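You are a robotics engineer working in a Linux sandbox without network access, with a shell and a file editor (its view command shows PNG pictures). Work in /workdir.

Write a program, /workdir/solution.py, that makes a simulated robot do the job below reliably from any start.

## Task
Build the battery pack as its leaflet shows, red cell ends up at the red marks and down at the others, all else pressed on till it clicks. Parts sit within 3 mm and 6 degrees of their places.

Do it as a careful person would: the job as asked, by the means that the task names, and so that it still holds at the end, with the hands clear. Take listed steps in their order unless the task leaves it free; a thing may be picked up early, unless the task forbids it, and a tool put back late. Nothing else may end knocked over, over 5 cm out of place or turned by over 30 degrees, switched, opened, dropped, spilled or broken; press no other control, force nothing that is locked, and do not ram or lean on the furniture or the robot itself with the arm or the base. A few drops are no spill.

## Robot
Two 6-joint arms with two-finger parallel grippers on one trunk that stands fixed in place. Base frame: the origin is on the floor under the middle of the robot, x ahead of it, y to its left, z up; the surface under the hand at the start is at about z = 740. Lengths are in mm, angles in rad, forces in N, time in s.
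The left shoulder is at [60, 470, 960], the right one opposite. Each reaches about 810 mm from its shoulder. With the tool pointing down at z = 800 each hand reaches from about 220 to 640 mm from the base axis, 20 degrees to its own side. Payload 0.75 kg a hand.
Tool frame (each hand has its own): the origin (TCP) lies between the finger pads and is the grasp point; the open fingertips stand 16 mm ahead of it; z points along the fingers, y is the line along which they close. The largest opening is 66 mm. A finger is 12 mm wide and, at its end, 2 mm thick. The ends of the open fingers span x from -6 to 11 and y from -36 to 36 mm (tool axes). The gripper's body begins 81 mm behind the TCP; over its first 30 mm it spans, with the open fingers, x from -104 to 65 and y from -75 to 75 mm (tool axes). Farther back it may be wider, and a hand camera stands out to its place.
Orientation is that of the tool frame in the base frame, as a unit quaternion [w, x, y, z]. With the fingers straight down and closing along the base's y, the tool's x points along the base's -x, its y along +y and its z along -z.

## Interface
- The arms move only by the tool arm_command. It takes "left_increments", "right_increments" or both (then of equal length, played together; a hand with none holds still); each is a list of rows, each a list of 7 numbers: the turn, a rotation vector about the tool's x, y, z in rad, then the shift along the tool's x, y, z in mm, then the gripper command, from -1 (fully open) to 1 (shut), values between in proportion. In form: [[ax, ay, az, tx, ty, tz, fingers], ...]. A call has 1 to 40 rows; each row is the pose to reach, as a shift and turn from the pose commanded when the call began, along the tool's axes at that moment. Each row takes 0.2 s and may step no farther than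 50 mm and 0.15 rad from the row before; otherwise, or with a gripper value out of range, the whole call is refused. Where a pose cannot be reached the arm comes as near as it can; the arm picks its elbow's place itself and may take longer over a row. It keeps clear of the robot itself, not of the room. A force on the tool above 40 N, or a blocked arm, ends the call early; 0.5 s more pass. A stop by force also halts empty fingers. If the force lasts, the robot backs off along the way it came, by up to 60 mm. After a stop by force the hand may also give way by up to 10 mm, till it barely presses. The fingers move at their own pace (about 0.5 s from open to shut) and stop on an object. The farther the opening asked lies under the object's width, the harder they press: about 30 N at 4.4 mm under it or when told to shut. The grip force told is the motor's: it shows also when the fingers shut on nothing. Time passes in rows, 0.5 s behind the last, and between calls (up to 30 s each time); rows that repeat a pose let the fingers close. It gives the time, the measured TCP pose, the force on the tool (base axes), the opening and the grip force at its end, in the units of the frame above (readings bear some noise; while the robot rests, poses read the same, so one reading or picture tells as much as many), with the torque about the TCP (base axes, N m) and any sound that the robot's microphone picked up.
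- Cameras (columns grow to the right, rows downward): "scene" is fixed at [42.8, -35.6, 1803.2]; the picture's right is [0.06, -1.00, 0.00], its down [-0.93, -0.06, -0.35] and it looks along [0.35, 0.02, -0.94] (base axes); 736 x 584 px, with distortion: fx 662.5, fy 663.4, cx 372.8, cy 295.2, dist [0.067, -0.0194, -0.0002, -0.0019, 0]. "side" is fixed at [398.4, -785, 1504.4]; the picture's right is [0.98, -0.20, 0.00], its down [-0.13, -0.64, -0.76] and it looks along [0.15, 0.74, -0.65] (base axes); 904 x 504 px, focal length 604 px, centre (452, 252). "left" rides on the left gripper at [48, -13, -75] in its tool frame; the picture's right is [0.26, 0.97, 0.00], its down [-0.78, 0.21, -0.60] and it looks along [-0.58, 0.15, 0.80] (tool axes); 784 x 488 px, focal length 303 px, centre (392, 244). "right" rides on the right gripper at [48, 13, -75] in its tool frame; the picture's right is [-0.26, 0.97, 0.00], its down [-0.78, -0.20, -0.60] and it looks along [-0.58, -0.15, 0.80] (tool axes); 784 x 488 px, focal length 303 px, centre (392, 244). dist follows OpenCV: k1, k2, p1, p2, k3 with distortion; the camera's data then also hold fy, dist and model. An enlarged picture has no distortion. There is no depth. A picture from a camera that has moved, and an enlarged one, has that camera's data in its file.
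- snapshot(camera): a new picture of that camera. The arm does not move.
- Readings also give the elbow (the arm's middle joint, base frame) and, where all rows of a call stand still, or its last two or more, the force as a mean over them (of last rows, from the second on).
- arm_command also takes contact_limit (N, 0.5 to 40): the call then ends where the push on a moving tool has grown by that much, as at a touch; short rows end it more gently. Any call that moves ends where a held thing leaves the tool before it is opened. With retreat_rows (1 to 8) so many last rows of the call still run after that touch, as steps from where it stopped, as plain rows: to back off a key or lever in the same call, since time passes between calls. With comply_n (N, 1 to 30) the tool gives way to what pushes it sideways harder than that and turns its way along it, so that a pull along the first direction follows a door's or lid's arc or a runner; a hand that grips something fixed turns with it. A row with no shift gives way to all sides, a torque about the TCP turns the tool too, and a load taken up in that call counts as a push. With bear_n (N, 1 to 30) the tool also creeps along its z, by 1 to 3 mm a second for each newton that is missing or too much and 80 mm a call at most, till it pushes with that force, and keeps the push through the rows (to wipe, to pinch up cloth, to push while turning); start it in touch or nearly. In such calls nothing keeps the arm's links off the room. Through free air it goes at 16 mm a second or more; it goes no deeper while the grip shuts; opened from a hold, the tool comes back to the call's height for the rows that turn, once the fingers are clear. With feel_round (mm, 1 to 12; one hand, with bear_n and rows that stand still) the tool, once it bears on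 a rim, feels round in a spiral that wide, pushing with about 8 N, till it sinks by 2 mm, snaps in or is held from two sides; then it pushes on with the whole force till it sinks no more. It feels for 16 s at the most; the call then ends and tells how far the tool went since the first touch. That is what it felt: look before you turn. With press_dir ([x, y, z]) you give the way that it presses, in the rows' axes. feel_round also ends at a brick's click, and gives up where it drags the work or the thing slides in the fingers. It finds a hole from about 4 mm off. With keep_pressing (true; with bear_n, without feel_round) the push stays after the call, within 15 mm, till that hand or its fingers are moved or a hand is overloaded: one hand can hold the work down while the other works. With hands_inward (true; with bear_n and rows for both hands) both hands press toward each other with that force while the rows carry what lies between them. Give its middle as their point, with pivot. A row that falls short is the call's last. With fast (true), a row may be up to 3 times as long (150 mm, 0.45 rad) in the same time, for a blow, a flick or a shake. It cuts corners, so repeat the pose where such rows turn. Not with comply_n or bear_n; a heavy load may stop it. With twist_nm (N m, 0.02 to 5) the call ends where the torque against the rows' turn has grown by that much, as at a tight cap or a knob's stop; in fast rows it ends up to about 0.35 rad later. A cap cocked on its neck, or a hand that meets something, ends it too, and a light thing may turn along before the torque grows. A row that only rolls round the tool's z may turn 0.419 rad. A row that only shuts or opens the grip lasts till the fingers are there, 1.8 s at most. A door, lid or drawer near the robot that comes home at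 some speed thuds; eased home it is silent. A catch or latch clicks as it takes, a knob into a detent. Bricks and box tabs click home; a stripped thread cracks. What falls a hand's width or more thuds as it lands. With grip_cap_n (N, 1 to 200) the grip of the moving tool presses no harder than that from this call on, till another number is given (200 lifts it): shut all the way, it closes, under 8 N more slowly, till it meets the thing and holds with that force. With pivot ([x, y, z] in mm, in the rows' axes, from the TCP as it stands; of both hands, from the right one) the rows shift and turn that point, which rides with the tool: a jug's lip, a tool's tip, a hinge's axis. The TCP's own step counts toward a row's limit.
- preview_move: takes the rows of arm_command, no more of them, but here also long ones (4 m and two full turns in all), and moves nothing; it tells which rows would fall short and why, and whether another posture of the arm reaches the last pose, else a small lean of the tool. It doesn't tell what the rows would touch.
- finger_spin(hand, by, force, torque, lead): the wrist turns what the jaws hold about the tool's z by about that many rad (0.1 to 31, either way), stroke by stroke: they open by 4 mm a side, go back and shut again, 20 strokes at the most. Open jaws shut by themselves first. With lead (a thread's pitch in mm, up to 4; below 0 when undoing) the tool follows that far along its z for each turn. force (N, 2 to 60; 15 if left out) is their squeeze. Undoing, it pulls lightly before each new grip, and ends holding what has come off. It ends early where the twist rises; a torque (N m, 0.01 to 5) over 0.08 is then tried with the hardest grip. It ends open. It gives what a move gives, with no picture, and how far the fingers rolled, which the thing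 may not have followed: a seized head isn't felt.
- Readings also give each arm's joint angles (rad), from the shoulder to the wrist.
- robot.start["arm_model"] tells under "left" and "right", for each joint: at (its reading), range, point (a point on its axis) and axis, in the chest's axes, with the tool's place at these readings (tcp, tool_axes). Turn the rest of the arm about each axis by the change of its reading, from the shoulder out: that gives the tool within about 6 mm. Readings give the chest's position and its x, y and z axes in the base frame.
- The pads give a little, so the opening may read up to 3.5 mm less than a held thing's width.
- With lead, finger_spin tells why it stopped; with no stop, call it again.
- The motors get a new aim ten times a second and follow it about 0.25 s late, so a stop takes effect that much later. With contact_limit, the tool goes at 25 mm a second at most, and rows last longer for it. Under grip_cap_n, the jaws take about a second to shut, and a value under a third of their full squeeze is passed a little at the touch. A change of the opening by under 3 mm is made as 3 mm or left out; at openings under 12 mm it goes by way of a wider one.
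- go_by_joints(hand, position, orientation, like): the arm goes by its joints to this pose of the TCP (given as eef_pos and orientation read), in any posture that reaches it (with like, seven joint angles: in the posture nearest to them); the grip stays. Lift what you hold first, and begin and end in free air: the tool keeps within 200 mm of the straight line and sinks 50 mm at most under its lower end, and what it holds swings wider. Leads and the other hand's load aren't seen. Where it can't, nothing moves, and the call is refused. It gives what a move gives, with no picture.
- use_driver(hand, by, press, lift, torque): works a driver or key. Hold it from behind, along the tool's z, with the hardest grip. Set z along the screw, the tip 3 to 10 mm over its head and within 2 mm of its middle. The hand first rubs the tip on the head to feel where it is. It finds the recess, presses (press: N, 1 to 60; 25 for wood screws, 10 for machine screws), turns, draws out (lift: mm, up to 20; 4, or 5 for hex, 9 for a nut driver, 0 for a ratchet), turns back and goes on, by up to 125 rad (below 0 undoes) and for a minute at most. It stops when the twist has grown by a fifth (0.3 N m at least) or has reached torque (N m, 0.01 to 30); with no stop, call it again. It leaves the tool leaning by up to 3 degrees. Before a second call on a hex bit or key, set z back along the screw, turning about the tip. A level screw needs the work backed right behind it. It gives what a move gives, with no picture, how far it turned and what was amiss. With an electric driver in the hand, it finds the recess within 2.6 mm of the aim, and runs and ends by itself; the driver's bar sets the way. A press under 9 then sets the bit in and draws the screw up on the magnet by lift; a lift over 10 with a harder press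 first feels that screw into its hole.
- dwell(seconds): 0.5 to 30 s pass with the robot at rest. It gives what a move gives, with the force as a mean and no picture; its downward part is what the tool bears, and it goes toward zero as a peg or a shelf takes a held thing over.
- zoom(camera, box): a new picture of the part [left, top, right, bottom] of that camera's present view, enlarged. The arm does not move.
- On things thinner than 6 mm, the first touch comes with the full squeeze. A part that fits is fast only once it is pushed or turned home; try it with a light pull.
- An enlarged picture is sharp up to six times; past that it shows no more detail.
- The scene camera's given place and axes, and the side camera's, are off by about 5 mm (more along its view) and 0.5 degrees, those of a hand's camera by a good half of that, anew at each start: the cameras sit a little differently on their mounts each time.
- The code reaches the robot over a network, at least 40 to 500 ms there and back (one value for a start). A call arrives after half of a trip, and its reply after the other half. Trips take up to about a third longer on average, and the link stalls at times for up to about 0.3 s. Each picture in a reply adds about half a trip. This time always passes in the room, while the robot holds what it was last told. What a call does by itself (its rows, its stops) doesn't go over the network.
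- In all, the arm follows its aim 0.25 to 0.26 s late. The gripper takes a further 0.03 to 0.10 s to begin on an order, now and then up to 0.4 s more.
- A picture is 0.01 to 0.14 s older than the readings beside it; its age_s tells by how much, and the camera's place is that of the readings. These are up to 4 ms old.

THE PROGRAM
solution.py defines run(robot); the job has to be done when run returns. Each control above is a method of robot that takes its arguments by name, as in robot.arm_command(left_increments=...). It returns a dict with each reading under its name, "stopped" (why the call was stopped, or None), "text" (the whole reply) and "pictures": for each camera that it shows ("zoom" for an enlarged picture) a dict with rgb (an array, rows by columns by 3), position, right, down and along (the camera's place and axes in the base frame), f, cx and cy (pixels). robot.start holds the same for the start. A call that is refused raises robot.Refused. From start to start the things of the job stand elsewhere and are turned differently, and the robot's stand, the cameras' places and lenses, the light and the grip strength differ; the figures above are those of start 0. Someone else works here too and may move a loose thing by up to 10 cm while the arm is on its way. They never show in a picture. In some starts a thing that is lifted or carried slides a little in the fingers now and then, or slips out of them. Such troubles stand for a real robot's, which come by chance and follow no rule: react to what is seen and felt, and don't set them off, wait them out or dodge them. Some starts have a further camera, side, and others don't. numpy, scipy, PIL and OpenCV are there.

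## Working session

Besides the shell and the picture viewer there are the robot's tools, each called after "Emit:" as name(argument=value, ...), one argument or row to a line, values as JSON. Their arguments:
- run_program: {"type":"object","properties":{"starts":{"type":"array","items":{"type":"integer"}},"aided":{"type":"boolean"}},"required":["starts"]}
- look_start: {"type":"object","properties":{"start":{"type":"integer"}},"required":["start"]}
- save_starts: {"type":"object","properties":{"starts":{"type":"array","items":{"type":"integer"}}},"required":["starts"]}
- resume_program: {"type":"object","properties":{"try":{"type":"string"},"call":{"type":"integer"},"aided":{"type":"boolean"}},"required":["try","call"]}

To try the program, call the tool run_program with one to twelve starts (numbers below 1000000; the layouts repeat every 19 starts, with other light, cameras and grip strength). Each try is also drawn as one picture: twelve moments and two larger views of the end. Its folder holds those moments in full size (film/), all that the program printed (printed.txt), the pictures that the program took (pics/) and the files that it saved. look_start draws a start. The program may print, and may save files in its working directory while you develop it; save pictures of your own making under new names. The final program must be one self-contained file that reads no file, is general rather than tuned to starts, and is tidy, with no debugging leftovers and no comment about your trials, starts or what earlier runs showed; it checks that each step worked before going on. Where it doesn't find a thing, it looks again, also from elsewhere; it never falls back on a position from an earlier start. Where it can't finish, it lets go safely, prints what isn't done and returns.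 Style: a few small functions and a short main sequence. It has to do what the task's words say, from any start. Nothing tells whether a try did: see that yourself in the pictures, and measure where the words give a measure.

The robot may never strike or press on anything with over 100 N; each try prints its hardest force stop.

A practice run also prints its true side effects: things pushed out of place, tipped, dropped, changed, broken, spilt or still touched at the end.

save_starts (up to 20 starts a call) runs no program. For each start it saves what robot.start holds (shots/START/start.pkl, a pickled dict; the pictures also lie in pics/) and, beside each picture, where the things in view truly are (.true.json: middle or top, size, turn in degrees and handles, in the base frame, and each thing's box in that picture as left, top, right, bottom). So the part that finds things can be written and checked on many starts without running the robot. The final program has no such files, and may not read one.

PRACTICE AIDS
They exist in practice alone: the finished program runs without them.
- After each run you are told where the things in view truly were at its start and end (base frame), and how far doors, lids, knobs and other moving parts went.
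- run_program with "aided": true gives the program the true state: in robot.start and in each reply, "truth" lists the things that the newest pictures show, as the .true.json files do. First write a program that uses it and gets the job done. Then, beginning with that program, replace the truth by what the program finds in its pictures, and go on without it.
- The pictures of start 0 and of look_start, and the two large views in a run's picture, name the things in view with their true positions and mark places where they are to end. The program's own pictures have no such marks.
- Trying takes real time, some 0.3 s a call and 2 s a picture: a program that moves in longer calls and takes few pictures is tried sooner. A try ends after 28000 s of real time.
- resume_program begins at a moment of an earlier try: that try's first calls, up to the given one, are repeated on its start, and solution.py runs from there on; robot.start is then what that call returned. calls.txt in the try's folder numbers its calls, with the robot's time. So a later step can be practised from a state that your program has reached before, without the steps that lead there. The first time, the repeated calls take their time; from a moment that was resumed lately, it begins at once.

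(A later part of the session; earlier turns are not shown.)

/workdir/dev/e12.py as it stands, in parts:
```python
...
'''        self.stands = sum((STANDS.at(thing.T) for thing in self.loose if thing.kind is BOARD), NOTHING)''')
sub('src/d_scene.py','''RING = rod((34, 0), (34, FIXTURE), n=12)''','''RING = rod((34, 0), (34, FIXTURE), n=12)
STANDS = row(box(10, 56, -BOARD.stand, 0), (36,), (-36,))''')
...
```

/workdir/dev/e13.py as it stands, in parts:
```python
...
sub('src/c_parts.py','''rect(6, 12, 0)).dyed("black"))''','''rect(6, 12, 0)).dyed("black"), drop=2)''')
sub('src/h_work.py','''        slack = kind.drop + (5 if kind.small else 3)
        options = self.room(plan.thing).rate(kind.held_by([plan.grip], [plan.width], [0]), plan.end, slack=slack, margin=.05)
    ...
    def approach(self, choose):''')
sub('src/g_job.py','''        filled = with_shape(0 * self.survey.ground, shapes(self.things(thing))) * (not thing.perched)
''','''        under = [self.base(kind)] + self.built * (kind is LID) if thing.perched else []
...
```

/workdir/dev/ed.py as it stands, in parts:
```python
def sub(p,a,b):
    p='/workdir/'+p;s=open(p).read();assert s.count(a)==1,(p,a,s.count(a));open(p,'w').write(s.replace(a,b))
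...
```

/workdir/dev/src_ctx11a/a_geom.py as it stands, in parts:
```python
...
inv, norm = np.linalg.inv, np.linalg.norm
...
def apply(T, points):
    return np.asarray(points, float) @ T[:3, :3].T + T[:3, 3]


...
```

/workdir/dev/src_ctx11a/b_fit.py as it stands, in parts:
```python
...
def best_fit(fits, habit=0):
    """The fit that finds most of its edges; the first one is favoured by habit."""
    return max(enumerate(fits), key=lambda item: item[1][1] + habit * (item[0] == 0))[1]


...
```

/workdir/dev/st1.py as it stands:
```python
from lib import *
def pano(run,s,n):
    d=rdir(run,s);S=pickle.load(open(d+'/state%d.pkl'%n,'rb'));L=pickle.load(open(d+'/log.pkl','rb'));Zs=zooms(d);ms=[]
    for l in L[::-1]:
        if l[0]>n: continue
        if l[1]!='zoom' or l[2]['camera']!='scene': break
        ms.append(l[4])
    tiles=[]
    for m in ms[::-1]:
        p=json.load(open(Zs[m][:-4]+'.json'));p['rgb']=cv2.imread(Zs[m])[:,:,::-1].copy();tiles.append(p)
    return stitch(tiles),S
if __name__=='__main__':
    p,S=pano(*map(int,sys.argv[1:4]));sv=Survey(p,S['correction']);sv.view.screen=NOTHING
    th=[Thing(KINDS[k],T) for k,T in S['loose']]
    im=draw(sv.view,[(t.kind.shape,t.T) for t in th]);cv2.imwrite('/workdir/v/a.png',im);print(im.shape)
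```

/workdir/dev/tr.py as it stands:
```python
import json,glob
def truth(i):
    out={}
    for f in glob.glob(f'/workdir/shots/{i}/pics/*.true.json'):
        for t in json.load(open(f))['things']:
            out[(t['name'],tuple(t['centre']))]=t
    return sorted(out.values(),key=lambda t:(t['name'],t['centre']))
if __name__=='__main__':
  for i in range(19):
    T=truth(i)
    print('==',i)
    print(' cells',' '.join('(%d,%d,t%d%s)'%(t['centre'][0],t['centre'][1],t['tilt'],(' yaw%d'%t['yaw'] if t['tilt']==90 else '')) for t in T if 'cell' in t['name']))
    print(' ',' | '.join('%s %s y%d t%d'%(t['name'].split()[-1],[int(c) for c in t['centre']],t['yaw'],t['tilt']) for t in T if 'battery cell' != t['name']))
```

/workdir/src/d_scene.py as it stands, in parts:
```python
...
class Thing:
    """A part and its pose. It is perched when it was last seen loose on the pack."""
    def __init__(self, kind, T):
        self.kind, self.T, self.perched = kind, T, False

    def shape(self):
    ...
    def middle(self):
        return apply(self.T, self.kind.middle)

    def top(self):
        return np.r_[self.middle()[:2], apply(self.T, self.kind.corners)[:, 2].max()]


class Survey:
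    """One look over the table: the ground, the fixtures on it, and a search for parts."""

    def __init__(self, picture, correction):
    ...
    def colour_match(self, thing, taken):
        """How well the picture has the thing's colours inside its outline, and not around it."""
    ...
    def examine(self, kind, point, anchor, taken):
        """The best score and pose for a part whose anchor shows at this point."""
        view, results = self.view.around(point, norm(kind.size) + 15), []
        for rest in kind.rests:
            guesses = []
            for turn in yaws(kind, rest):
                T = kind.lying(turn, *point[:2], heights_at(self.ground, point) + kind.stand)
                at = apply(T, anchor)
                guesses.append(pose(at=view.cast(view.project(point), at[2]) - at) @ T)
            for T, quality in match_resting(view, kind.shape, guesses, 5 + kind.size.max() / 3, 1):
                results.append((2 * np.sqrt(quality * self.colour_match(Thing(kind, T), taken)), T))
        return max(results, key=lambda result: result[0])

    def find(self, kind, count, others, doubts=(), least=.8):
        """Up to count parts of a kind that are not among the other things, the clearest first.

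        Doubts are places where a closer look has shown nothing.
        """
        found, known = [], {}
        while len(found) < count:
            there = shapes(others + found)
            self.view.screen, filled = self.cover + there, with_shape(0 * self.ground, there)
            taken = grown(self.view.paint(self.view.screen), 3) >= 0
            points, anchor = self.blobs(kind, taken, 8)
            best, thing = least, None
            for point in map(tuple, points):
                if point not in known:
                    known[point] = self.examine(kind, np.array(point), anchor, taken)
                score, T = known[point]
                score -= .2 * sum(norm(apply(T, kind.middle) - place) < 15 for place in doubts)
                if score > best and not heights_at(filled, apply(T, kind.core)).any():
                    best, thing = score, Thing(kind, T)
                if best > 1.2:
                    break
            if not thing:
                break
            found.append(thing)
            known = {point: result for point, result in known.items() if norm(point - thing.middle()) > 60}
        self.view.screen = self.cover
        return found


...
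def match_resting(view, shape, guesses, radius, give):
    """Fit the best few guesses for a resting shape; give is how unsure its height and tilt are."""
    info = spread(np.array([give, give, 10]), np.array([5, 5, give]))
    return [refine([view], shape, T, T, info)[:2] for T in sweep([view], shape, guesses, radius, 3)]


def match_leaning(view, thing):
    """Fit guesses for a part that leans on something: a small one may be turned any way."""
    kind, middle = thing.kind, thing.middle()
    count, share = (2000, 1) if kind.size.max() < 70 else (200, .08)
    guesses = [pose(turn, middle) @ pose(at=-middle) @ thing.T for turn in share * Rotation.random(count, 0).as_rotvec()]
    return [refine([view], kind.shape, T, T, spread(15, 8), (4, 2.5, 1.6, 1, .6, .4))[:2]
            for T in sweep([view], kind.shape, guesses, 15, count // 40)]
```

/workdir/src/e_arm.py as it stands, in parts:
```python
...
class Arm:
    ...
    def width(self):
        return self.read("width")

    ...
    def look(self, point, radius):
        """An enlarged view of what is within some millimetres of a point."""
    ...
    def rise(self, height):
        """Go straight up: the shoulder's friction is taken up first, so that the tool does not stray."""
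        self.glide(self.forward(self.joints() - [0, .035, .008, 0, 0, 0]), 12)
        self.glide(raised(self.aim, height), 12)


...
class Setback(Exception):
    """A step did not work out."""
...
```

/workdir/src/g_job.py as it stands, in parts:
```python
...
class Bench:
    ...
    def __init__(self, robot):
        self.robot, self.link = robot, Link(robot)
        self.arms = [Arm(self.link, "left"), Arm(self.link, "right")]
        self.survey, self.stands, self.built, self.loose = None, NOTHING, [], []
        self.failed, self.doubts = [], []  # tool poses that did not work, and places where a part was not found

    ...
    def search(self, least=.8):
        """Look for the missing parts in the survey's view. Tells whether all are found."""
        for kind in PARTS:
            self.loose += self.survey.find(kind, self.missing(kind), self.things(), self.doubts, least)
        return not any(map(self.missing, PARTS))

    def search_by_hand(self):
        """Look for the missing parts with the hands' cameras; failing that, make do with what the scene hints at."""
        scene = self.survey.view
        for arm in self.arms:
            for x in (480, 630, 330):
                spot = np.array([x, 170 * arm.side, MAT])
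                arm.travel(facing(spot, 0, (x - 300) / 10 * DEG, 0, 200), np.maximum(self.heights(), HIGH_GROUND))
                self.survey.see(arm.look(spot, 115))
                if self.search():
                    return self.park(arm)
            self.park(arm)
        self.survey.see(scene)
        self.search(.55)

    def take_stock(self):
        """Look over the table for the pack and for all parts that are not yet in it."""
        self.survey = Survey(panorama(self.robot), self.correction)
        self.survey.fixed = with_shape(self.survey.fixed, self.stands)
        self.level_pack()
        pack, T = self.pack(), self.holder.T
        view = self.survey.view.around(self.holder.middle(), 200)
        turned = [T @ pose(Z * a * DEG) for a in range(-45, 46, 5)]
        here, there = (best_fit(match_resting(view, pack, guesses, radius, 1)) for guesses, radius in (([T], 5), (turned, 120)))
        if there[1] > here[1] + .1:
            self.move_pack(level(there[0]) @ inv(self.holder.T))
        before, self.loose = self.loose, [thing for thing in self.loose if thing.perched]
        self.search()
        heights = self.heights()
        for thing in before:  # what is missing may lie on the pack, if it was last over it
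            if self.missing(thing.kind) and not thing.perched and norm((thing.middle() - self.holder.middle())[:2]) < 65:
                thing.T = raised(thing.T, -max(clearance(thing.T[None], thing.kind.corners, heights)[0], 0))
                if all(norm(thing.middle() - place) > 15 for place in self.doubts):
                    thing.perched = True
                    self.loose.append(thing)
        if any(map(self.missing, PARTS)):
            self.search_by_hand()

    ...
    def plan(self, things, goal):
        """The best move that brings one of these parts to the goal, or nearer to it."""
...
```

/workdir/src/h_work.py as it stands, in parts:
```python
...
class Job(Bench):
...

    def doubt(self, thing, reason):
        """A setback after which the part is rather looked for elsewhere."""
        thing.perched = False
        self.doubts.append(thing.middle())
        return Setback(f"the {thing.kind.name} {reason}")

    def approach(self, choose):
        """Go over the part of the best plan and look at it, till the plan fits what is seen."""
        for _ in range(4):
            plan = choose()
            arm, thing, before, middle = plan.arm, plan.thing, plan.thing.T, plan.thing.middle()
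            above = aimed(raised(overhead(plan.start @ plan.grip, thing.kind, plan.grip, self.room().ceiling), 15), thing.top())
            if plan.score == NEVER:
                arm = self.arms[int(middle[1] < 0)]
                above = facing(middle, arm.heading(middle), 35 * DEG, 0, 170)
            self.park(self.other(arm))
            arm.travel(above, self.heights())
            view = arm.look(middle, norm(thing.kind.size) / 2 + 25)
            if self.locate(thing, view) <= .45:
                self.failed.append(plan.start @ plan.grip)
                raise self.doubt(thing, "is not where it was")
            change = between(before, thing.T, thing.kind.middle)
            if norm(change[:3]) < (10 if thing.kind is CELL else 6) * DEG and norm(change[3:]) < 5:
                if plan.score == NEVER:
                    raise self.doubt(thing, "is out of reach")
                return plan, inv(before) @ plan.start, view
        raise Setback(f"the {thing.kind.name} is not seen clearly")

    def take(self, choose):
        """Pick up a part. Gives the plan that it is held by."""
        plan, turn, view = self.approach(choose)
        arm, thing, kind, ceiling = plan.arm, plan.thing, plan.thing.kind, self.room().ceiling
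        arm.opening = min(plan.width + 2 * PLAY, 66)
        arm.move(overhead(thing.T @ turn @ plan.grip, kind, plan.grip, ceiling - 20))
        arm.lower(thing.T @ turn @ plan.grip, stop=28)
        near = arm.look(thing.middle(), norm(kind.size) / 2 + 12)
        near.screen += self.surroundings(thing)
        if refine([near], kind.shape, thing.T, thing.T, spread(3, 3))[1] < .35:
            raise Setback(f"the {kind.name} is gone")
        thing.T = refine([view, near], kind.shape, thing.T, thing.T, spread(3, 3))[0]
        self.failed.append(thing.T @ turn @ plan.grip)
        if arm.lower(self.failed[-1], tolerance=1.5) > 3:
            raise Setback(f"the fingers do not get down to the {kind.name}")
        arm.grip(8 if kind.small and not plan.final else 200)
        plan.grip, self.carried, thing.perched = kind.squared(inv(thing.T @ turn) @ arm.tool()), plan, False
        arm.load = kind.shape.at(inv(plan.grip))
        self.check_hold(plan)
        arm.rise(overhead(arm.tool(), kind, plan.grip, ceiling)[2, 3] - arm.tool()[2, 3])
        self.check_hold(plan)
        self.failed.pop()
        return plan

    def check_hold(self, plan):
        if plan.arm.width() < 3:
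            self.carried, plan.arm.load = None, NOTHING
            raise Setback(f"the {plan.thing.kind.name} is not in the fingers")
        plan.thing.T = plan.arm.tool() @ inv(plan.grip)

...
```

```bash
cd /workdir/runs && grep -H "SETBACK" 03[0-5]_*/dev.txt | grep -E " (fit|clear_the_back|get_ready|put_away) SETBACK" | grep -v start119 | sed -E 's/\/dev.txt:[0-9]+ [0-9]+s//' | cut -c1-110 | uniq -c
```

```text
      1 030_start38 fit SETBACK the cell is out of reach
      1 030_start38 fit SETBACK the cell is not where it was
      7 030_start38 fit SETBACK the cell is out of reach
      1 030_start39 fit SETBACK the cell is not where it was
      1 030_start39 fit SETBACK the cell is not in the fingers
      1 030_start39 fit SETBACK the fuse is not in the fingers
      1 030_start39 fit SETBACK the terminal block is not seen in the fingers
      1 030_start39 fit SETBACK the lid is not in its place
      7 030_start39 fit SETBACK the lid is out of reach
      8 030_start41 fit SETBACK the gauge is not where it was
      1 030_start47 fit SETBACK the lid is not seen in the fingers
      1 031_start51 fit SETBACK the button is not in the fingers
      2 031_start51 fit SETBACK the button is not where it was
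      3 031_start51 fit SETBACK the button is out of reach
      1 031_start51 fit SETBACK the button is not seen clearly
      2 031_start51 fit SETBACK the button is out of reach
      1 031_start57 fit SETBACK the cell is not in its place
      2 031_start57 fit SETBACK the cell does not go in
      1 031_start57 fit SETBACK the cell is not in the fingers
      4 031_start57 fit SETBACK the cell does not go in
      1 031_start65 fit SETBACK the cell is not seen clearly
      2 031_start65 fit SETBACK the cell is not where it was
      1 032_start58 fit SETBACK the fuse is not in the fingers
      1 032_start58 fit SETBACK the gauge has slid too far in the fingers
      1 032_start58 fit SETBACK the lid does not go home
      1 032_start61 clear_the_back SETBACK the fuse is not in the fingers
      8 032_start61 fit SETBACK the fuse is out of reach
      1 032_start66 fit SETBACK the cell is not in the fingers
      1 032_start76 fit SETBACK the holder is not where it was
      1 033_start60 fit SETBACK the terminal block is gone
      1 033_start67 get_ready SETBACK the right camera's views of the holder disagree
      1 033_start67 fit SETBACK the gauge has slid too far in the fingers
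      1 033_start67 fit SETBACK the button has slid too far in the fingers
      1 033_start71 fit SETBACK the lid is not in its place
      1 033_start72 fit SETBACK the fuse is gone
      7 033_start72 fit SETBACK the fuse is out of reach
      4 033_start80 fit SETBACK the cell is not in the fingers
      1 033_start82 clear_the_back SETBACK the holder is not in the fingers
      8 033_start82 fit SETBACK the button has slid too far in the fingers
      1 033_start99 clear_the_back SETBACK the cell is not in the fingers
      1 033_start99 clear_the_back SETBACK the fuse is not in the fingers
      1 033_start99 fit SETBACK the cell is not seen over its place
      1 033_start99 fit SETBACK the cell is gone
      7 033_start99 fit SETBACK the cell does not go in
      1 034_start101 fit SETBACK the cell is gone
      1 034_start101 fit SETBACK the button is not in its place
      7 034_start101 fit SETBACK the button is out of reach
      1 034_start42 clear_the_back SETBACK the left arm was stopped on its way
      1 034_start42 put_away SETBACK the fuse is not in the fingers
      1 034_start74 fit SETBACK the cell is not in the fingers
      1 034_start74 fit SETBACK the button is gone
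      1 034_start91 fit SETBACK the button is gone
      1 035_start117 fit SETBACK the gauge is gone
      1 035_start117 fit SETBACK the gauge has slid too far in the fingers
      1 035_start122 fit SETBACK there is no room to lay down the fuse
      1 035_start122 fit SETBACK the button has slid too far in the fingers
      1 035_start124 get_ready SETBACK the right camera's views of the holder disagree
      1 035_start125 fit SETBACK the gauge has slid too far in the fingers
      1 035_start125 fit SETBACK the gauge is gone
      2 035_start127 fit SETBACK the cell is not in the fingers
      1 035_start128 clear_the_back SETBACK the holder is not in the fingers
```

```bash
cd /workdir && cat src/e_arm.py src/f_plan.py; cat dev/ed.py; cat mk.sh; cat dev/x0.py
```

```text
# ---------------------------------------------------------------- the arms

UPPER, FORE, WRIST = np.array([60., 0, 300]), 300, 199.7
LOW = np.array([-3.05, -1.81, .04, -3.05, -1.83, -3.05])
HIGH = np.array([3.05, 1.22, 3.1, 3.05, 2.19, 3.05])
FLANGE = ON_X[:3, :3]
STIFFNESS = np.array([100, 280, 250, 62, 100, 12])  # of the joints, N m per rad
SAG = .011  # how far the shoulder hangs under its aim, at most, on the way down
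DROOP = np.array([0, .015, 0, 0, 0, 0])  # how far the joints end under their aims after a swing, at least
PATIENCE = 7  # how far the aim sinks without the tool before that counts as held up
FIRM = 34  # the hardest push, in N
WEIGHTS = np.array([30, 30, 30, 1, 1, 1])  # of turns against shifts


def about(axis, angles):
    return Rotation.from_rotvec(np.multiply.outer(angles, axis).reshape(-1, 3)).as_matrix().reshape(np.shape(angles) + (3, 3))


def hand_pose(at, heading, lean, roll=0):
    """A tool that leans from straight down toward a heading; with no roll the camera is on its lower side."""
    return pose(about(Z, heading) @ about(Y, np.pi - lean) @ about(Z, roll), at)


def facing(point, heading, lean, roll, distance):
    """A tool that points at a point from some way off; its camera then sees the point clear of the fingers."""
    return hand_pose(point, heading, lean, roll) @ shift(z=-distance)


def aimed(T, point):
    """A tool pose turned about the wrist till it points at a point."""
    wrist = apply(T, -WRIST * Z)
    return pose(np.cross(T[:3, 2], unit(point - wrist)), wrist) @ pose(at=-wrist) @ T


def fingers(width):
    def ring(z, x0, x1, y0, y1):
        return rect(x1 - x0, y1 - y0, z) + [(x0 + x1) / 2, (y0 + y1 + width) / 2, 0]
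    middle = ring(-25, -18, 21, 3.8, 17.5)
    finger = solid(middle, ring(16, -1.4, 8.65, 0, 1.5)) + solid(ring(-76, -20, 20, 5, 26), ring(-48, -27, 27, 5, 27), middle)
    return finger + finger.at(np.diag([1, -1, 1, 1]))


def lattice(*spans):
    return np.array(list(itertools.product(*(np.linspace(a, b, 2 + int((b - a) / (8 if b == 75 else 20))) for a, b in spans))))


HOUSING = [((-20, 19), (-75, 75), (-99, -76)), ((-115, -38), (-22, 22), (-140, -97)),
           ((35, 65), (-26, 26), (-93, -70)), ((-38, 38), (-35, 35), (-220, -110))]
GRIPPER = sum((box(x1 - x0, y1 - y0, *z).at(shift((x0 + x1) / 2)) for (x0, x1), (y0, y1), z in HOUSING), NOTHING)
BODY = np.vstack([lattice(*spans) for spans in HOUSING])
HAND = np.vstack([BODY, fingers(66).corners()])
NARROW = 14  # the opening of a hand that looks


class Link:
    """The robot's latest readings, and how many clicks it has heard."""

    def __init__(self, robot):
        self.robot, self.reply, self.clicks = robot, robot.start, 0

    def call(self, control, **arguments):
        """Use a control that gives readings. Tells whether it fell short."""
        self.reply = getattr(self.robot, control)(**arguments)
        self.clicks += "snap" in self.reply.get("heard", "")
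        return bool(self.reply["stopped"]) or "out of reach" in self.reply["text"]


class Arm:
    """One arm. Poses are true ones: the readings are corrected by what calibration found."""

    def __init__(self, link, hand):
        self.link, self.robot, self.hand, self.side = link, link.robot, hand, 1 if hand == "left" else -1
        self.shoulder = np.array([60, 470 * self.side, 960])
        self.errors = np.zeros(12)  # of the joints' zeros, then of the camera's mount
        self.opening, self.load, self.halted = 66, NOTHING, False
        self.aim, self.lens = self.reading(), link.reply["pictures"][hand]
        self.mount = inv(self.aim) @ camera_pose(self.lens)
        self.home = hand_pose((290, 540 * self.side, 1000), 0, 0)

    def forward(self, q):
        q, s = np.moveaxis(q, -1, 0), -self.side
        upper = about(Z, s * q[0]) @ about(Y, q[1])
        fore = upper @ about(Y, q[2] - np.pi / 2)
        T = np.zeros(q.shape[1:] + (4, 4)) + np.eye(4)
        T[..., :3, :3] = fore @ about(X, s * q[3]) @ about(Y, q[4]) @ about(X, s * q[5]) @ FLANGE
        T[..., :3, 3] = self.shoulder + upper @ UPPER + FORE * fore[..., 0] + WRIST * T[..., :3, 2]
        return T

    def inverse(self, T):
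        """Joint angles for tool poses, and by how many millimetres the arm could reach farther."""
        wrist, s, upper = T[..., :3, 3] - WRIST * T[..., :3, 2] - self.shoulder, -self.side, norm(UPPER)
        far = norm(wrist, axis=-1)
        waist, rise = np.arctan2(wrist[..., 1], wrist[..., 0]), np.arcsin(wrist[..., 2] / far)
        up, down = (np.arccos(((a * a + far * far - b * b) / (2 * a * far)).clip(-1, 1)) for a, b in ((upper, FORE), (FORE, upper)))
        lift = np.arctan2(UPPER[2], UPPER[0]) - rise - up
        M = about(Y, rise - down) @ about(Z, -waist) @ T[..., :3, :3] @ FLANGE.T
        q = [s * waist, lift, down - rise - lift + np.pi / 2, s * np.arctan2(M[..., 1, 0], -M[..., 2, 0]),
             np.arccos(M[..., 0, 0].clip(-1, 1)), s * np.arctan2(M[..., 0, 1], M[..., 0, 2])]
        return np.stack(q, -1), upper + FORE - far

    def ease(self, T, margin=.08):
        """How far tool poses are from the arm's limits: 0 is just usable, 1 is comfortable. Margin is the room left for pressing."""
        q, spare = self.inverse(T)
        q = q - self.errors[:6]
        limits = np.minimum(q - LOW, HIGH - q).min(-1)
        return np.min([(spare - 6) / 35, (limits - margin) / .25, (q[..., 4] - .2) / .4], 0).clip(None, 1)

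    def read(self, name):
        return self.link.reply[f"{self.hand}_{name}"]

    def reading(self):
        return pose(Rotation.from_quat(np.roll(self.read("orientation"), -1)).as_matrix(), self.read("eef_pos"))

    def joints(self):
        return np.delete(self.read("joint angles"), 2)

    def width(self):
        return self.read("width")

    def corrected(self, reading, q):
        return reading @ inv(self.forward(q)) @ self.forward(q + self.errors[:6])

    def tool(self):
        return self.corrected(self.reading(), self.joints())

    def camera(self, picture, q):
        return self.corrected(camera_pose(picture) @ inv(self.mount), q) @ self.mount @ untwist(self.errors[6:])

    def look(self, point, radius):
        """An enlarged view of what is within some millimetres of a point."""
        whole = View(self.lens, self.tool() @ self.mount @ untwist(self.errors[6:]))
        half = (whole.size / whole.size[1] * max(radius * whole.scale(point) * 1.15, 41)).clip(None, whole.size / 2)
        middle = whole.project(point).clip(half, whole.size - half)
        frame = np.r_[middle - half, middle + half].astype(int).tolist()
        picture = self.robot.zoom(camera=self.hand, box=frame)["pictures"]["zoom"]
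        view = View(picture, self.camera(picture, self.joints()), fingers(self.width()).at(self.tool()))
        view.picture, view.fingers, view.gripper = picture, view.screen, GRIPPER.at(self.tool())
        return view

    def heading(self, point):
        return np.arctan2(*(point - self.shoulder)[1::-1])

    def swing(self, q, tries=3):
        """Go by the joints, in halves where the robot refuses the whole way."""
        T = self.forward(q)
        try:
            self.halted = self.link.call(
                "go_by_joints", hand=self.hand, position=T[:3, 3].tolist(), like=np.insert(q, 2, 0).tolist(),
                orientation=np.roll(Rotation.from_matrix(T[:3, :3]).as_quat(), 1).tolist())
        except self.robot.Refused:
            if not tries:
                raise Setback("the way is refused")
            self.swing((self.joints() + q) / 2, tries - 1)
            self.swing(q, tries - 1)
        self.aim = self.reading() if self.halted else T

    def settle(self):
        """Wait till the arm has stopped swaying."""
        for _ in range(4):
            before = self.read("eef_pos")
            self.link.call("dwell", seconds=.5)
            if norm(np.subtract(self.read("eef_pos"), before)) < 1.5:
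                break

    def travel(self, T, heights):
        """Go to a pose in free air, by way of a higher one where the height map asks for it."""
        start, end = self.joints() + self.errors[:6], self.inverse(T)[0]
        offset = self.errors[:6] + DROOP
        if norm(twist(inv(self.aim) @ self.forward(end - offset))) < 1e-3:
            return
        points, heights = np.vstack([BODY, (fingers(self.opening) + self.load).corners()]), grown(heights, 8)

        def margin(via):
            path = self.forward(np.vstack([np.linspace(start, via, 12), np.linspace(via, end, 12)]))
            room, ends = clearance(path, points, heights), norm(path[:, :3, 3] - path[[0, -1], None, :3, 3], axis=2)
            return min((room - (room[[0, -1], None] - 3 + ends / 7).min(0).clip(None, 35)).min(), 0)

        vias = [(start + end) / 2 - np.eye(6)[1] * lift for lift in (0, .1, .2, .3, .45)]
        via = max(vias, key=margin)
        for q in [end] if via is vias[0] else [via, end]:
            self.swing(q - offset)
            if self.halted:
                raise Setback(f"the {self.hand} arm was stopped on its way")
        self.settle()

    def glide(self, aim, step=30, hold=0, **options):
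        """Command a straight move of at most step millimetres a row, with the fingers at the set opening."""
        move = twist(inv(self.aim) @ aim)
        count = min(int(max(norm(move[:3]) / .12, norm(move[3:]) / step)) + 1, 40 - hold)
        rows = [[*(move * min(k / count, 1)).tolist(), 1 - self.opening / 33] for k in range(1, count + hold + 1)]
        self.halted = self.link.call("arm_command", **{self.hand + "_increments": rows}, **options)
        self.aim = self.reading() if self.halted else aim

    def move(self, T):
        """Go straight to a pose, without making up for friction."""
        self.glide(self.forward(self.inverse(T)[0] - self.errors[:6]))

    def set_fingers(self, opening):
        self.opening = min(opening, 66)
        self.glide(self.aim, hold=2)

    def grip(self, force):
        """Shut the fingers gently, so that a part settles between them, and then with up to this force."""
        self.opening = 0
        for cap in (4, force):
            self.glide(self.aim, hold=2, grip_cap_n=cap)

    def miss(self, T, point):
        return between(self.tool(), T, point)

    def levers(self, point):
        """How each joint turns the tool and shifts a point that rides with it."""
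        poses = self.forward(self.joints() + self.errors[:6] + 1e-4 * np.eye(7)[:, :6])
        return np.array([between(poses[6], T, point) for T in poses[:6]]).T / 1e-4

    def bend(self, step):
        self.glide(self.forward(self.inverse(self.aim)[0] + step), 10)

    def sink(self, miss, point, drop, rough):
        """One step down. Shoulder and elbow never turn back, as friction would hold them; fine steps steer by the wrist alone."""
        levers = self.levers(point)
        step = np.linalg.solve(levers, np.r_[np.zeros(5), -drop])
        slack = self.joints()[1] - self.inverse(self.aim)[0][1] - SAG
        if rough:
            least = np.minimum(step, 0) - [1, 0, 0, 1, 1, 1]
            step = lsq_linear(levers * WEIGHTS[:, None], np.r_[miss[:5], -drop] * WEIGHTS, (least, np.inf), "bvls").x
        elif norm(miss[3:5]) > .5:
            step += steering(levers, .7 * miss[3:5])
        elif slack < .003:
            return self.glide(raised(self.aim, -drop), 10)
        step[1] += max(slack, 0)
        self.bend(step)

    def lower(self, T, point=TIP, stop=0, gate=0, tolerance=.8):
        """Come down to some height over a pose, passing the gate's height only when well over the place.

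        Gives the height left, which is more than asked where something holds the tool up.
        """
        waits = lost = 0
        for _ in range(50):
            miss = self.miss(T, point)
            left, side = -miss[5], norm(miss[3:5])
            held_up = lost > PATIENCE and self.read("ft_force")[2] > 5.5
            if left < stop + (2 if stop > gate else .6) or held_up or self.halted:
                break
            ahead = left - gate if left > gate - 2 else 2 * left
            drop = min(max(ahead / 3, 2), left - stop + lost / 2, 20)
            if left < gate + .3 or lost > 4 and left < gate + 4:
                miss[:5] = 0
            elif left < gate + 4.5 and side > tolerance and waits < 8:
                drop, waits = 0, waits + 1
            self.sink(miss, point, drop, left > gate + (5 if norm(miss[:3]) > 1.5 * DEG else 18))
            sunk = left + self.miss(T, point)[5]
            lost = max(lost + drop - sunk, 0) / (1 + (sunk > 1))
        return -self.miss(T, point)[5]

    def press(self, T, point, pace):
        """Push straight down toward a pose, harder by pace newtons a step, till something clicks; then ease off.

        The soft arm is braced so that its force is upright while it is held up, and its way while it sinks.
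        """
        lag, clicks = self.inverse(self.aim)[0] - self.joints(), self.link.clicks
        before, steered = self.miss(T, point), np.zeros(2)
        for _ in range(int(45 / pace)):
            miss, levers = self.miss(T, point), self.levers(point)
            if self.link.clicks > clicks or self.halted or self.read("ft_force")[2] > FIRM - pace or miss[5] > 4:
                break
            push = -pace * levers[5] / 1000 / STIFFNESS
            slide = np.linalg.solve(levers, np.eye(6)[5] * (levers[5] @ push))
            sinking = np.clip((miss[5] - before[5]) / pace, 0, 1)
            steer = (steered + .5 * miss[3:5] * (norm(miss[3:5]) > .4)).clip(-3, 3) - steered
            self.bend(push + sinking * (slide - push) + steering(levers, steer))
            before, steered = miss, steered + steer
        self.glide(self.forward(self.joints() + lag), 20)

    def rise(self, height):
        """Go straight up: the shoulder's friction is taken up first, so that the tool does not stray."""
        self.glide(self.forward(self.joints() - [0, .035, .008, 0, 0, 0]), 12)
        self.glide(raised(self.aim, height), 12)


def steering(levers, sideways):
    """The turns of the wrist's joints that shift a point sideways."""
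    return np.r_[0, 0, 0, np.linalg.lstsq(levers[:5, 3:] * WEIGHTS[:5, None], np.r_[0, 0, 0, sideways], rcond=None)[0]]


def between(now, T, point):
    """The turn, and the shift of a point that rides along, from one pose to another."""
    return np.r_[twist(T @ inv(now))[:3], apply(T, point) - apply(now, point)]


class Setback(Exception):
    """A step did not work out."""


def clearance(tools, points, heights):
    """For each tool pose, how high the lowest of its points is over a height map."""
    to_grid = np.diag([.5, .5, 1, 1]) @ shift(*-GRID[0, 0])
    rows, points = np.float32(to_grid @ tools), np.float32(np.c_[points, np.ones(len(points))].T)
    lowest = [np.zeros(0)]
    for k in range(0, len(rows), 256):
        i, j, z = (rows[k:k + 256, axis] @ points for axis in range(3))
        lowest.append((z - cv2.remap(heights, j, i, cv2.INTER_NEAREST, borderMode=cv2.BORDER_REPLICATE)).min(1))
    return np.concatenate(lowest)


def calibration_poses(arm, point, heights, count=8):
    """Poses that look at a point with the wrist turned in many ways."""
    poses = np.array([facing(point, arm.heading(point) + a * DEG, lean * DEG, roll * DEG, distance) for a, lean, roll, distance
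                      in itertools.product((-50, -25, 0, 25, 50), (20, 35, 50, 65), range(0, 360, 45), (130, 170, 220))])
    poses = poses[(arm.ease(poses) > .2) & (clearance(poses, HAND, grown(heights, 25)) > 25)]
    joints = arm.inverse(poses)[0] * [1, 1, 1, 1, 2, 1]
    chosen = [joints[:, 5].argmin()]
    while len(chosen) < count:
        chosen.append(norm(joints[:, None] - joints[chosen], axis=2).min(1).argmax())
    return poses[sorted(chosen, key=lambda i: joints[i, 5])]


class Shot:
    """Where one picture shows the holder, as seen from the camera."""

    def __init__(self, arm, holder):
        self.arm, self.view, self.q = arm, arm.look(holder.middle(), 75), arm.joints()
        turned = [holder.T @ pose(Z * a * DEG) for a in range(-8, 9, 2)]
        self.measure(sweep([self.view], HOLDER.shape, turned, 50, 5, self.view.T[:3, :2].T), (4, 3, 2, 1.5, 1, .6, .4))

    def measure(self, guesses, reaches):
        loose = spread(6, 20)
        T, self.quality, info = best_fit(refine([self.view], HOLDER.shape, G, G, loose, reaches) for G in guesses)
        self.seen = inv(self.view.T) @ T
        self.weight = np.linalg.cholesky(inv(inv(info + loose) + inv(spread(.12, .12)))).T

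    def miss(self, T):
        return twist(inv(self.arm.camera(self.view.picture, self.q) @ self.seen) @ T)

    def look_again(self, T):
        self.view.T = self.arm.camera(self.view.picture, self.q)
        self.measure([T, self.view.T @ self.seen], (1.5, 1, .6, .4))


def calibrate(arms, holder, heights):
    """Find each arm's joint and camera errors, and the holder's true pose, from many views of the holder."""
    shots = []
    for arm in arms:
        for T in calibration_poses(arm, holder.middle(), heights):
            arm.travel(T, heights)
            shots.append(Shot(arm, holder))
        arm.travel(arm.home, heights)
    first, x = level(holder.T), np.zeros(27)
    sigma = np.r_[np.tile(np.r_[np.array([.6, .6, .6, 2, 2, 2.5, .3, .3, .3]) * DEG, 2.5, 2.5, 5], 2), 2 * DEG, 15, 15]

    def residuals(x):
        arms[0].errors, arms[1].errors, (yaw, dx, dy) = np.split(x * sigma, [12, 24])
        holder.T = first @ pose(Z * yaw, (dx, dy, 0))
        return np.concatenate([shot.weight @ shot.miss(holder.T) for shot in shots if shot.quality > .5] + [x])

    for loss in ("linear", "soft_l1", "soft_l1"):
        x = least_squares(residuals, x, loss=loss, f_scale=2, max_nfev=50).x
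        residuals(x)
        for shot in shots:
            shot.look_again(holder.T)
    for arm in arms:
        if sum(shot.arm is arm and shot.quality > .5 and norm(shot.miss(holder.T)[3:]) < 2 for shot in shots) < 6:
            arms[0].errors = arms[1].errors = np.zeros(12)
            raise Setback(f"the {arm.hand} camera's views of the holder disagree")
# ---------------------------------------------------------------- choosing grips

PLAY = 4  # how far each open finger stands off the part
NEVER = -np.inf


def raised(T, height):
    T = np.array(T)
    T[..., 2, 3] += height
    return T


@functools.cache
def finger_points(width):
    shut, wide = fingers(width), fingers(min(width + 2 * PLAY, 66))
    points = np.vstack([shut.edges[::2, :3], wide.edges[::2, :3]])
    return np.vstack([points[points[:, 2] > 8], points[points[:, 2] <= 8][::3], wide.corners()])


def overhead(tools, kind, grips, ceiling):
    """The tool poses, raised till hand and part are clear of everything on the table."""
    parts = tools @ inv(grips)
    lowest = np.minimum((BODY @ tools[..., 2, :3, None])[..., 0].min(-1) + tools[..., 2, 3],
                        (kind.corners @ parts[..., 2, :3, None])[..., 0].min(-1) + parts[..., 2, 3])
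    return raised(tools, (ceiling - lowest).clip(20))


class Options:
    """Poses of a part at one end of a move, with a score for each arm, pose and grip.

    Gaps tell how far over a pose the fingers have to stay.
    """

    def __init__(self, kind, poses, scores, gaps):
        self.kind, self.poses, self.scores, self.gaps = kind, poses, scores, gaps

    def best(self):
        """The best score for each arm and grip."""
        return self.scores.max(1)

    def joined(self, other, count):
        """For each of so many places, the best score of a move between it and the other end."""
        return (self.scores + other.best()[:, None]).max((0, 2)).reshape(count, -1).max(1)


class Room:
    """What is in the way of a hand, as height maps with narrow and wide margins, and the tool poses that failed."""

    def __init__(self, arms, heights, failed=()):
        self.arms, self.heights, self.failed = arms, heights, failed
        self.ceiling = heights[abs(GRID[..., 0] - 415) < 215].max() + 22
        self.narrow, self.fair, self.wide = (grown(heights, r) for r in (1, 3, 8))

    def rate(self, kind, places, wanted=True, slack=0, margin=.08):
        """The options for holding a part at any of these places."""
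        poses = (np.reshape(places, (-1, 1, 4, 4)) @ kind.turns).reshape(-1, 4, 4)
        tools = poses[:, None] @ kind.grips
        scores, gaps = np.full((len(self.arms),) + tools.shape[:2], NEVER), np.zeros(tools.shape[:2])
        usable = wanted & (tools[..., 2, 2] < -.2) & (abs(tools[..., 2, 1]) < (.14 if kind is CELL else .6))
        for width in np.unique(kind.widths):
            index = np.argwhere(usable & (kind.widths == width))
            T = tools[tuple(index.T)]
            above = overhead(T, kind, kind.grips[index[:, 1]], self.ceiling)
            ease = np.array([np.minimum(arm.ease(T, margin), arm.ease(above, margin) + .15)
                             - 9 * (abs(arm.inverse(T)[0] - arm.inverse(above)[0]).max(-1) > 1.2) for arm in self.arms])
            keep = ease.max(0) > 0
            index, T, ease, points = index[keep], T[keep], ease[:, keep], finger_points(width)
            gap = (1 - np.minimum(clearance(T, points, self.narrow), clearance(T, BODY, self.fair) - 4)).clip(0)
            keep = gap <= slack
            index, T, ease, gap = index[keep], raised(T[keep], gap[keep]), ease[:, keep], gap[keep]
            score = (1.5 * np.sqrt(ease.clip(0)) - gap / 15 - .5 * T[:, 2, 2] - 3 * T[:, 2, 1] ** 2 + kind.merits[index[:, 1]]
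                     + clearance(T, points, self.fair).clip(-6, 3) / 8 + clearance(T, BODY, self.wide).clip(-10, 25) / 35)
            for F in self.failed:
                alike = (((T[:, :3, :3] * F[:3, :3]).sum((1, 2)) - 1) / 2).clip(0) ** 8
                score -= 1.5 * alike * (norm(T[:, :3, 3] - F[:3, 3], axis=1) < 30)
            scores[(slice(None), *index.T)] = np.where(ease > 0, score, NEVER)
            gaps[tuple(index.T)] = gap
        return Options(kind, poses, scores, gaps)

    def ways_to_take(self, thing):
        """The options for taking a part up somehow, kept to the best few hundred grips."""
        for kind in (thing.kind, thing.kind.askew(thing.T)):
            scores = self.rate(kind, thing.T, margin=.025).best().max(0)
            if scores.max() > 2.2:
                break
        best = np.argsort(-scores)[:300]
        return self.rate(kind.held_by(kind.grips[best], kind.widths[best], kind.merits[best]), thing.T, margin=.025)

    def free_places(self, kind, barred):
        """For each way that a part may lie, the roomiest places on the mat: to the right, in the middle and to the left."""
        distance = 2 * cv2.distanceTransform(np.uint8((self.heights == MAT) & ~barred), cv2.DIST_L2, 5)
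        spots, places = GRID[::6, ::6][distance[::6, ::6] > 10], []
        low, high = kind.corners.min(0), kind.corners.max(0)
        for turn in (turn for rest in kind.stable for turn in yaws(kind, rest, 30)):
            poses = np.array([kind.lying(turn, 0, 0, MAT)] * len(spots))
            poses[:, :2, 3] += spots
            room = clearance(np.diag([1, 1, 0, 1]) @ poses, lattice(*zip(low, high)), -distance)
            for y in (-200, -30, 140):
                fit = (room > 10) & (abs(spots[:, 1] - y) < 90)
                if fit.any():
                    places.append(poses[fit][(room.clip(0, 45) - abs(spots[:, 0] - 410) / 8)[fit].argmax()])
        return places


class Plan:
    """An arm and its grip for one move, and the part's pose at both ends as that grip takes it."""

    def __init__(self, arms, thing, here, there, final=True):
        total = here.best() + there.best()
        a, g = np.unravel_index(total.argmax(), total.shape)
        i, j = here.scores[a, :, g].argmax(), there.scores[a, :, g].argmax()
        self.thing, self.final, self.score, self.arm = thing, final, total[a, g], arms[a]
        self.grip, self.width = here.kind.grips[g], here.kind.widths[g]
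        self.start, self.end, self.gap = here.poses[i], there.poses[j], there.gaps[j, g]

    def tool(self):
        """The tool's pose at the end."""
        return self.end @ self.grip

    def nose(self):
        """The part's leading point, in the tool frame."""
        return apply(inv(self.tool()), [*self.end[:2, 3], apply(self.end, self.thing.kind.corners)[:, 2].min()])

    def height(self):
        """How high the part now is over its end."""
        return -self.arm.miss(self.tool(), self.nose())[5]


def relay(thing, room, barred, there=None):
    """A move that lays a part down on a free place, where it can be taken up in a way that suits the options there."""
    here, places = room.ways_to_take(thing), np.array(room.free_places(thing.kind, barred) or [thing.T])
    inward, onward = (room.rate(end.kind, places, end.best().max(0) > NEVER).joined(end, len(places))
                      for end in (here, there or here))
    onward = onward.clip(0)
    best = (inward + onward + 2 * np.minimum(inward, onward)).argmax()
    plan = Plan(room.arms, thing, here, room.rate(here.kind, places[best]), False)
    plan.score = min(inward[best], onward[best]) - 2
    return plan
def sub(p,a,b):
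    p='/workdir/'+p;s=open(p).read();assert s.count(a)==1,(p,a,s.count(a));open(p,'w').write(s.replace(a,b))
def span(p,a,b,new):
    p='/workdir/'+p;s=open(p).read();assert s.count(a)==1,(p,a,s.count(a));i=s.index(a);j=s.index(b,i+1) if b else len(s);open(p,'w').write(s[:i]+new+s[j:])
cd /workdir; cat src/*.py dev/head.py dev/$1.py > solution.py; python -m py_compile solution.py
```

```bash
cd /workdir && cp -r src dev/src_ctx12a && cd dev && cat > e14.py <<'E'
from ed import *
p='src/d_scene.py'
sub(p,'''        self.kind, self.T, self.perched = kind, T, False
''','''        self.kind, self.T, self.spotted, self.perched = kind, T, T, False
''')
sub(p,'''        return np.r_[self.middle()[:2], apply(self.T, self.kind.corners)[:, 2].max()]
''','''        return np.r_[self.middle()[:2], apply(self.T, self.kind.corners)[:, 2].max()]

    def was_at(self, point):
        """Whether it was first or last seen over this point."""
        return any(norm((apply(T, self.kind.middle) - point)[:2]) < 15 for T in (self.spotted, self.T))
''')
sub(p,'''        """The best score and pose for a part whose anchor shows at this point."""
        view, results''','''        """The best score and resting pose for a part whose anchor shows at this point; it may score better as leaning."""
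        def rated(T, quality):
            return 2 * np.sqrt(quality * self.colour_match(Thing(kind, T), taken)), T

        view, results''')
sub(p,'''            for T, quality in match_resting(view, kind.shape, guesses, 5 + kind.size.max() / 3, 1):
                results.append((2 * np.sqrt(quality * self.colour_match(Thing(kind, T), taken)), T))
        return max(results, key=lambda result: result[0])
''','''            results += [rated(*fit) for fit in match_resting(view, kind.shape, guesses, 5 + kind.size.max() / 3, 1)]
        score, T = max(results, key=lambda result: result[0])
        if kind.small and .65 < score < 1.2:
            score = max(score, rated(*best_fit(match_leaning(view, Thing(kind, T))))[0] - .08)
        return score, T
''')
sub(p,'''        Doubts are places where a closer look has shown nothing.''','''        Doubts are things that did not stand up to a closer look.''')
sub(p,'''sum(norm(apply(T, kind.middle) - place) < 15 for place in doubts)''','''sum(doubt.was_at(apply(T, kind.middle)) for doubt in doubts)''')
p='src/g_job.py'
sub(p,'''  # tool poses that did not work, and places where a part was not found''','''  # tool poses that did not work, and things that were not where they seemed''')
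sub(p,'''                if all(norm(thing.middle() - place) > 15 for place in self.doubts):
''','''                if thing not in self.doubts:
''')
sub(p,'self.search(.55)','self.search(.5)')
p='src/h_work.py'
sub(p,'''    def doubt(self, thing, reason):
        """A setback after which the part is rather looked for elsewhere."""
        thing.perched = False
        self.doubts.append(thing.middle())
''','''    def doubt(self, thing, reason, surely=False):
        """A setback after which the part is rather looked for elsewhere; one on the pack only if it is surely not to be had."""
        if surely or not thing.perched:
            thing.perched = False
            self.doubts.append(thing)
''')
sub(p,'"is not where it was")','"is not where it was", True)')
sub(p,'"is out of reach")\n                return plan','"is out of reach", True)\n                return plan')
sub(p,'''raise Setback(f"the {thing.kind.name} is not seen clearly")''','''raise self.doubt(thing, "is not seen clearly")''')
sub(p,'''raise Setback(f"the {kind.name} is gone")''','''raise self.doubt(thing, "is gone")''')
sub(p,'''        plan.grip, self.carried, thing.perched =''','''        if arm.width() < 3:
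            raise self.doubt(thing, "is not between the fingers")
        plan.grip, self.carried, thing.perched =''')
sub(p,'''        self.check_hold(plan)
        arm.rise(overhead''','''        arm.rise(overhead''')
E
python e14.py && cd .. && grep -n "check_hold" src/h_work.py && sed -n 36,62p src/h_work.py
```

```text
58:        self.check_hold(plan)
62:    def check_hold(self, plan):
71:        self.check_hold(plan)
123:            self.check_hold(plan)

    def take(self, choose):
        """Pick up a part. Gives the plan that it is held by."""
        plan, turn, view = self.approach(choose)
        arm, thing, kind, ceiling = plan.arm, plan.thing, plan.thing.kind, self.room().ceiling
        arm.opening = min(plan.width + 2 * PLAY, 66)
        arm.move(overhead(thing.T @ turn @ plan.grip, kind, plan.grip, ceiling - 20))
        arm.lower(thing.T @ turn @ plan.grip, stop=28)
        near = arm.look(thing.middle(), norm(kind.size) / 2 + 12)
        near.screen += self.surroundings(thing)
        if refine([near], kind.shape, thing.T, thing.T, spread(3, 3))[1] < .35:
            raise self.doubt(thing, "is gone")
        thing.T = refine([view, near], kind.shape, thing.T, thing.T, spread(3, 3))[0]
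        self.failed.append(thing.T @ turn @ plan.grip)
        if arm.lower(self.failed[-1], tolerance=1.5) > 3:
            raise Setback(f"the fingers do not get down to the {kind.name}")
        arm.grip(8 if kind.small and not plan.final else 200)
        if arm.width() < 3:
            raise self.doubt(thing, "is not between the fingers")
        plan.grip, self.carried, thing.perched = kind.squared(inv(thing.T @ turn) @ arm.tool()), plan, False
        arm.load = kind.shape.at(inv(plan.grip))
        arm.rise(overhead(arm.tool(), kind, plan.grip, ceiling)[2, 3] - arm.tool()[2, 3])
        self.check_hold(plan)
        self.failed.pop()
        return plan

    def check_hold(self, plan):
```

```bash
cd /workdir/dev && (OMP_NUM_THREADS=1 timeout 570 python t3.py 35:119 33:60 35:127 35:122 34:75 32:59 > /tmp/a.txt 2>&1 &); OMP_NUM_THREADS=1 timeout 570 python t3.py 35:117 31:43 30:41 31:51 31:65 33:71 > /tmp/b.txt 2>&1; sleep 8; cat /tmp/a.txt /tmp/b.txt
```

```text
35:119 ho 1.49 li 1.42 bo 1.52 ce 1.05 te 1.44 fu 1.68 ga 1.23(0.91) bu 1.47(0.88) | gauge 8 t0
33:60 ho 1.58 li 1.27 bo 1.45 ce 1.02 te 1.28 fu 1.70 ga 1.36(0.91) bu 1.30(0.87) | lid 5 t0 | gauge 9 t90
35:127 ho 1.51 li 1.44 bo 1.44 ce 1.04 te 1.45 fu 1.80 ga 1.63(0.95) bu 1.42(0.82) | button 5 t0
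35:122 ho 1.52 li 1.54 bo 1.41 ce 1.01 te 1.42 fu 1.34 ga 1.52(0.93) bu 1.29(0.87)
35:117 ho 1.47 li 1.39 bo 1.50 ce 1.08 te 1.35 fu 1.67 ga 1.41(0.95) bu 1.42 | gauge 14 t90
31:43 ho 1.57 li 1.38 bo 1.46 ce 1.13 te 1.46 fu 1.57 ga 1.25(0.99) bu 1.45(0.91) | gauge 10 t179
30:41 ho 1.48 li 1.49 bo 1.48 ce 1.10 te 1.25 fu 1.60 ga 1.22(0.96) bu 1.38(0.98) | gauge 5 t89
31:51 ho 1.63 li 1.47 bo 1.48 ce 0.93 te 1.42 fu 1.48 ga 1.55(0.92) bu 1.16(0.80) | fuse 11 t0 | button 5 t0
```

```bash
cd /workdir && bash mk.sh x0
```

```text
(no output)
```

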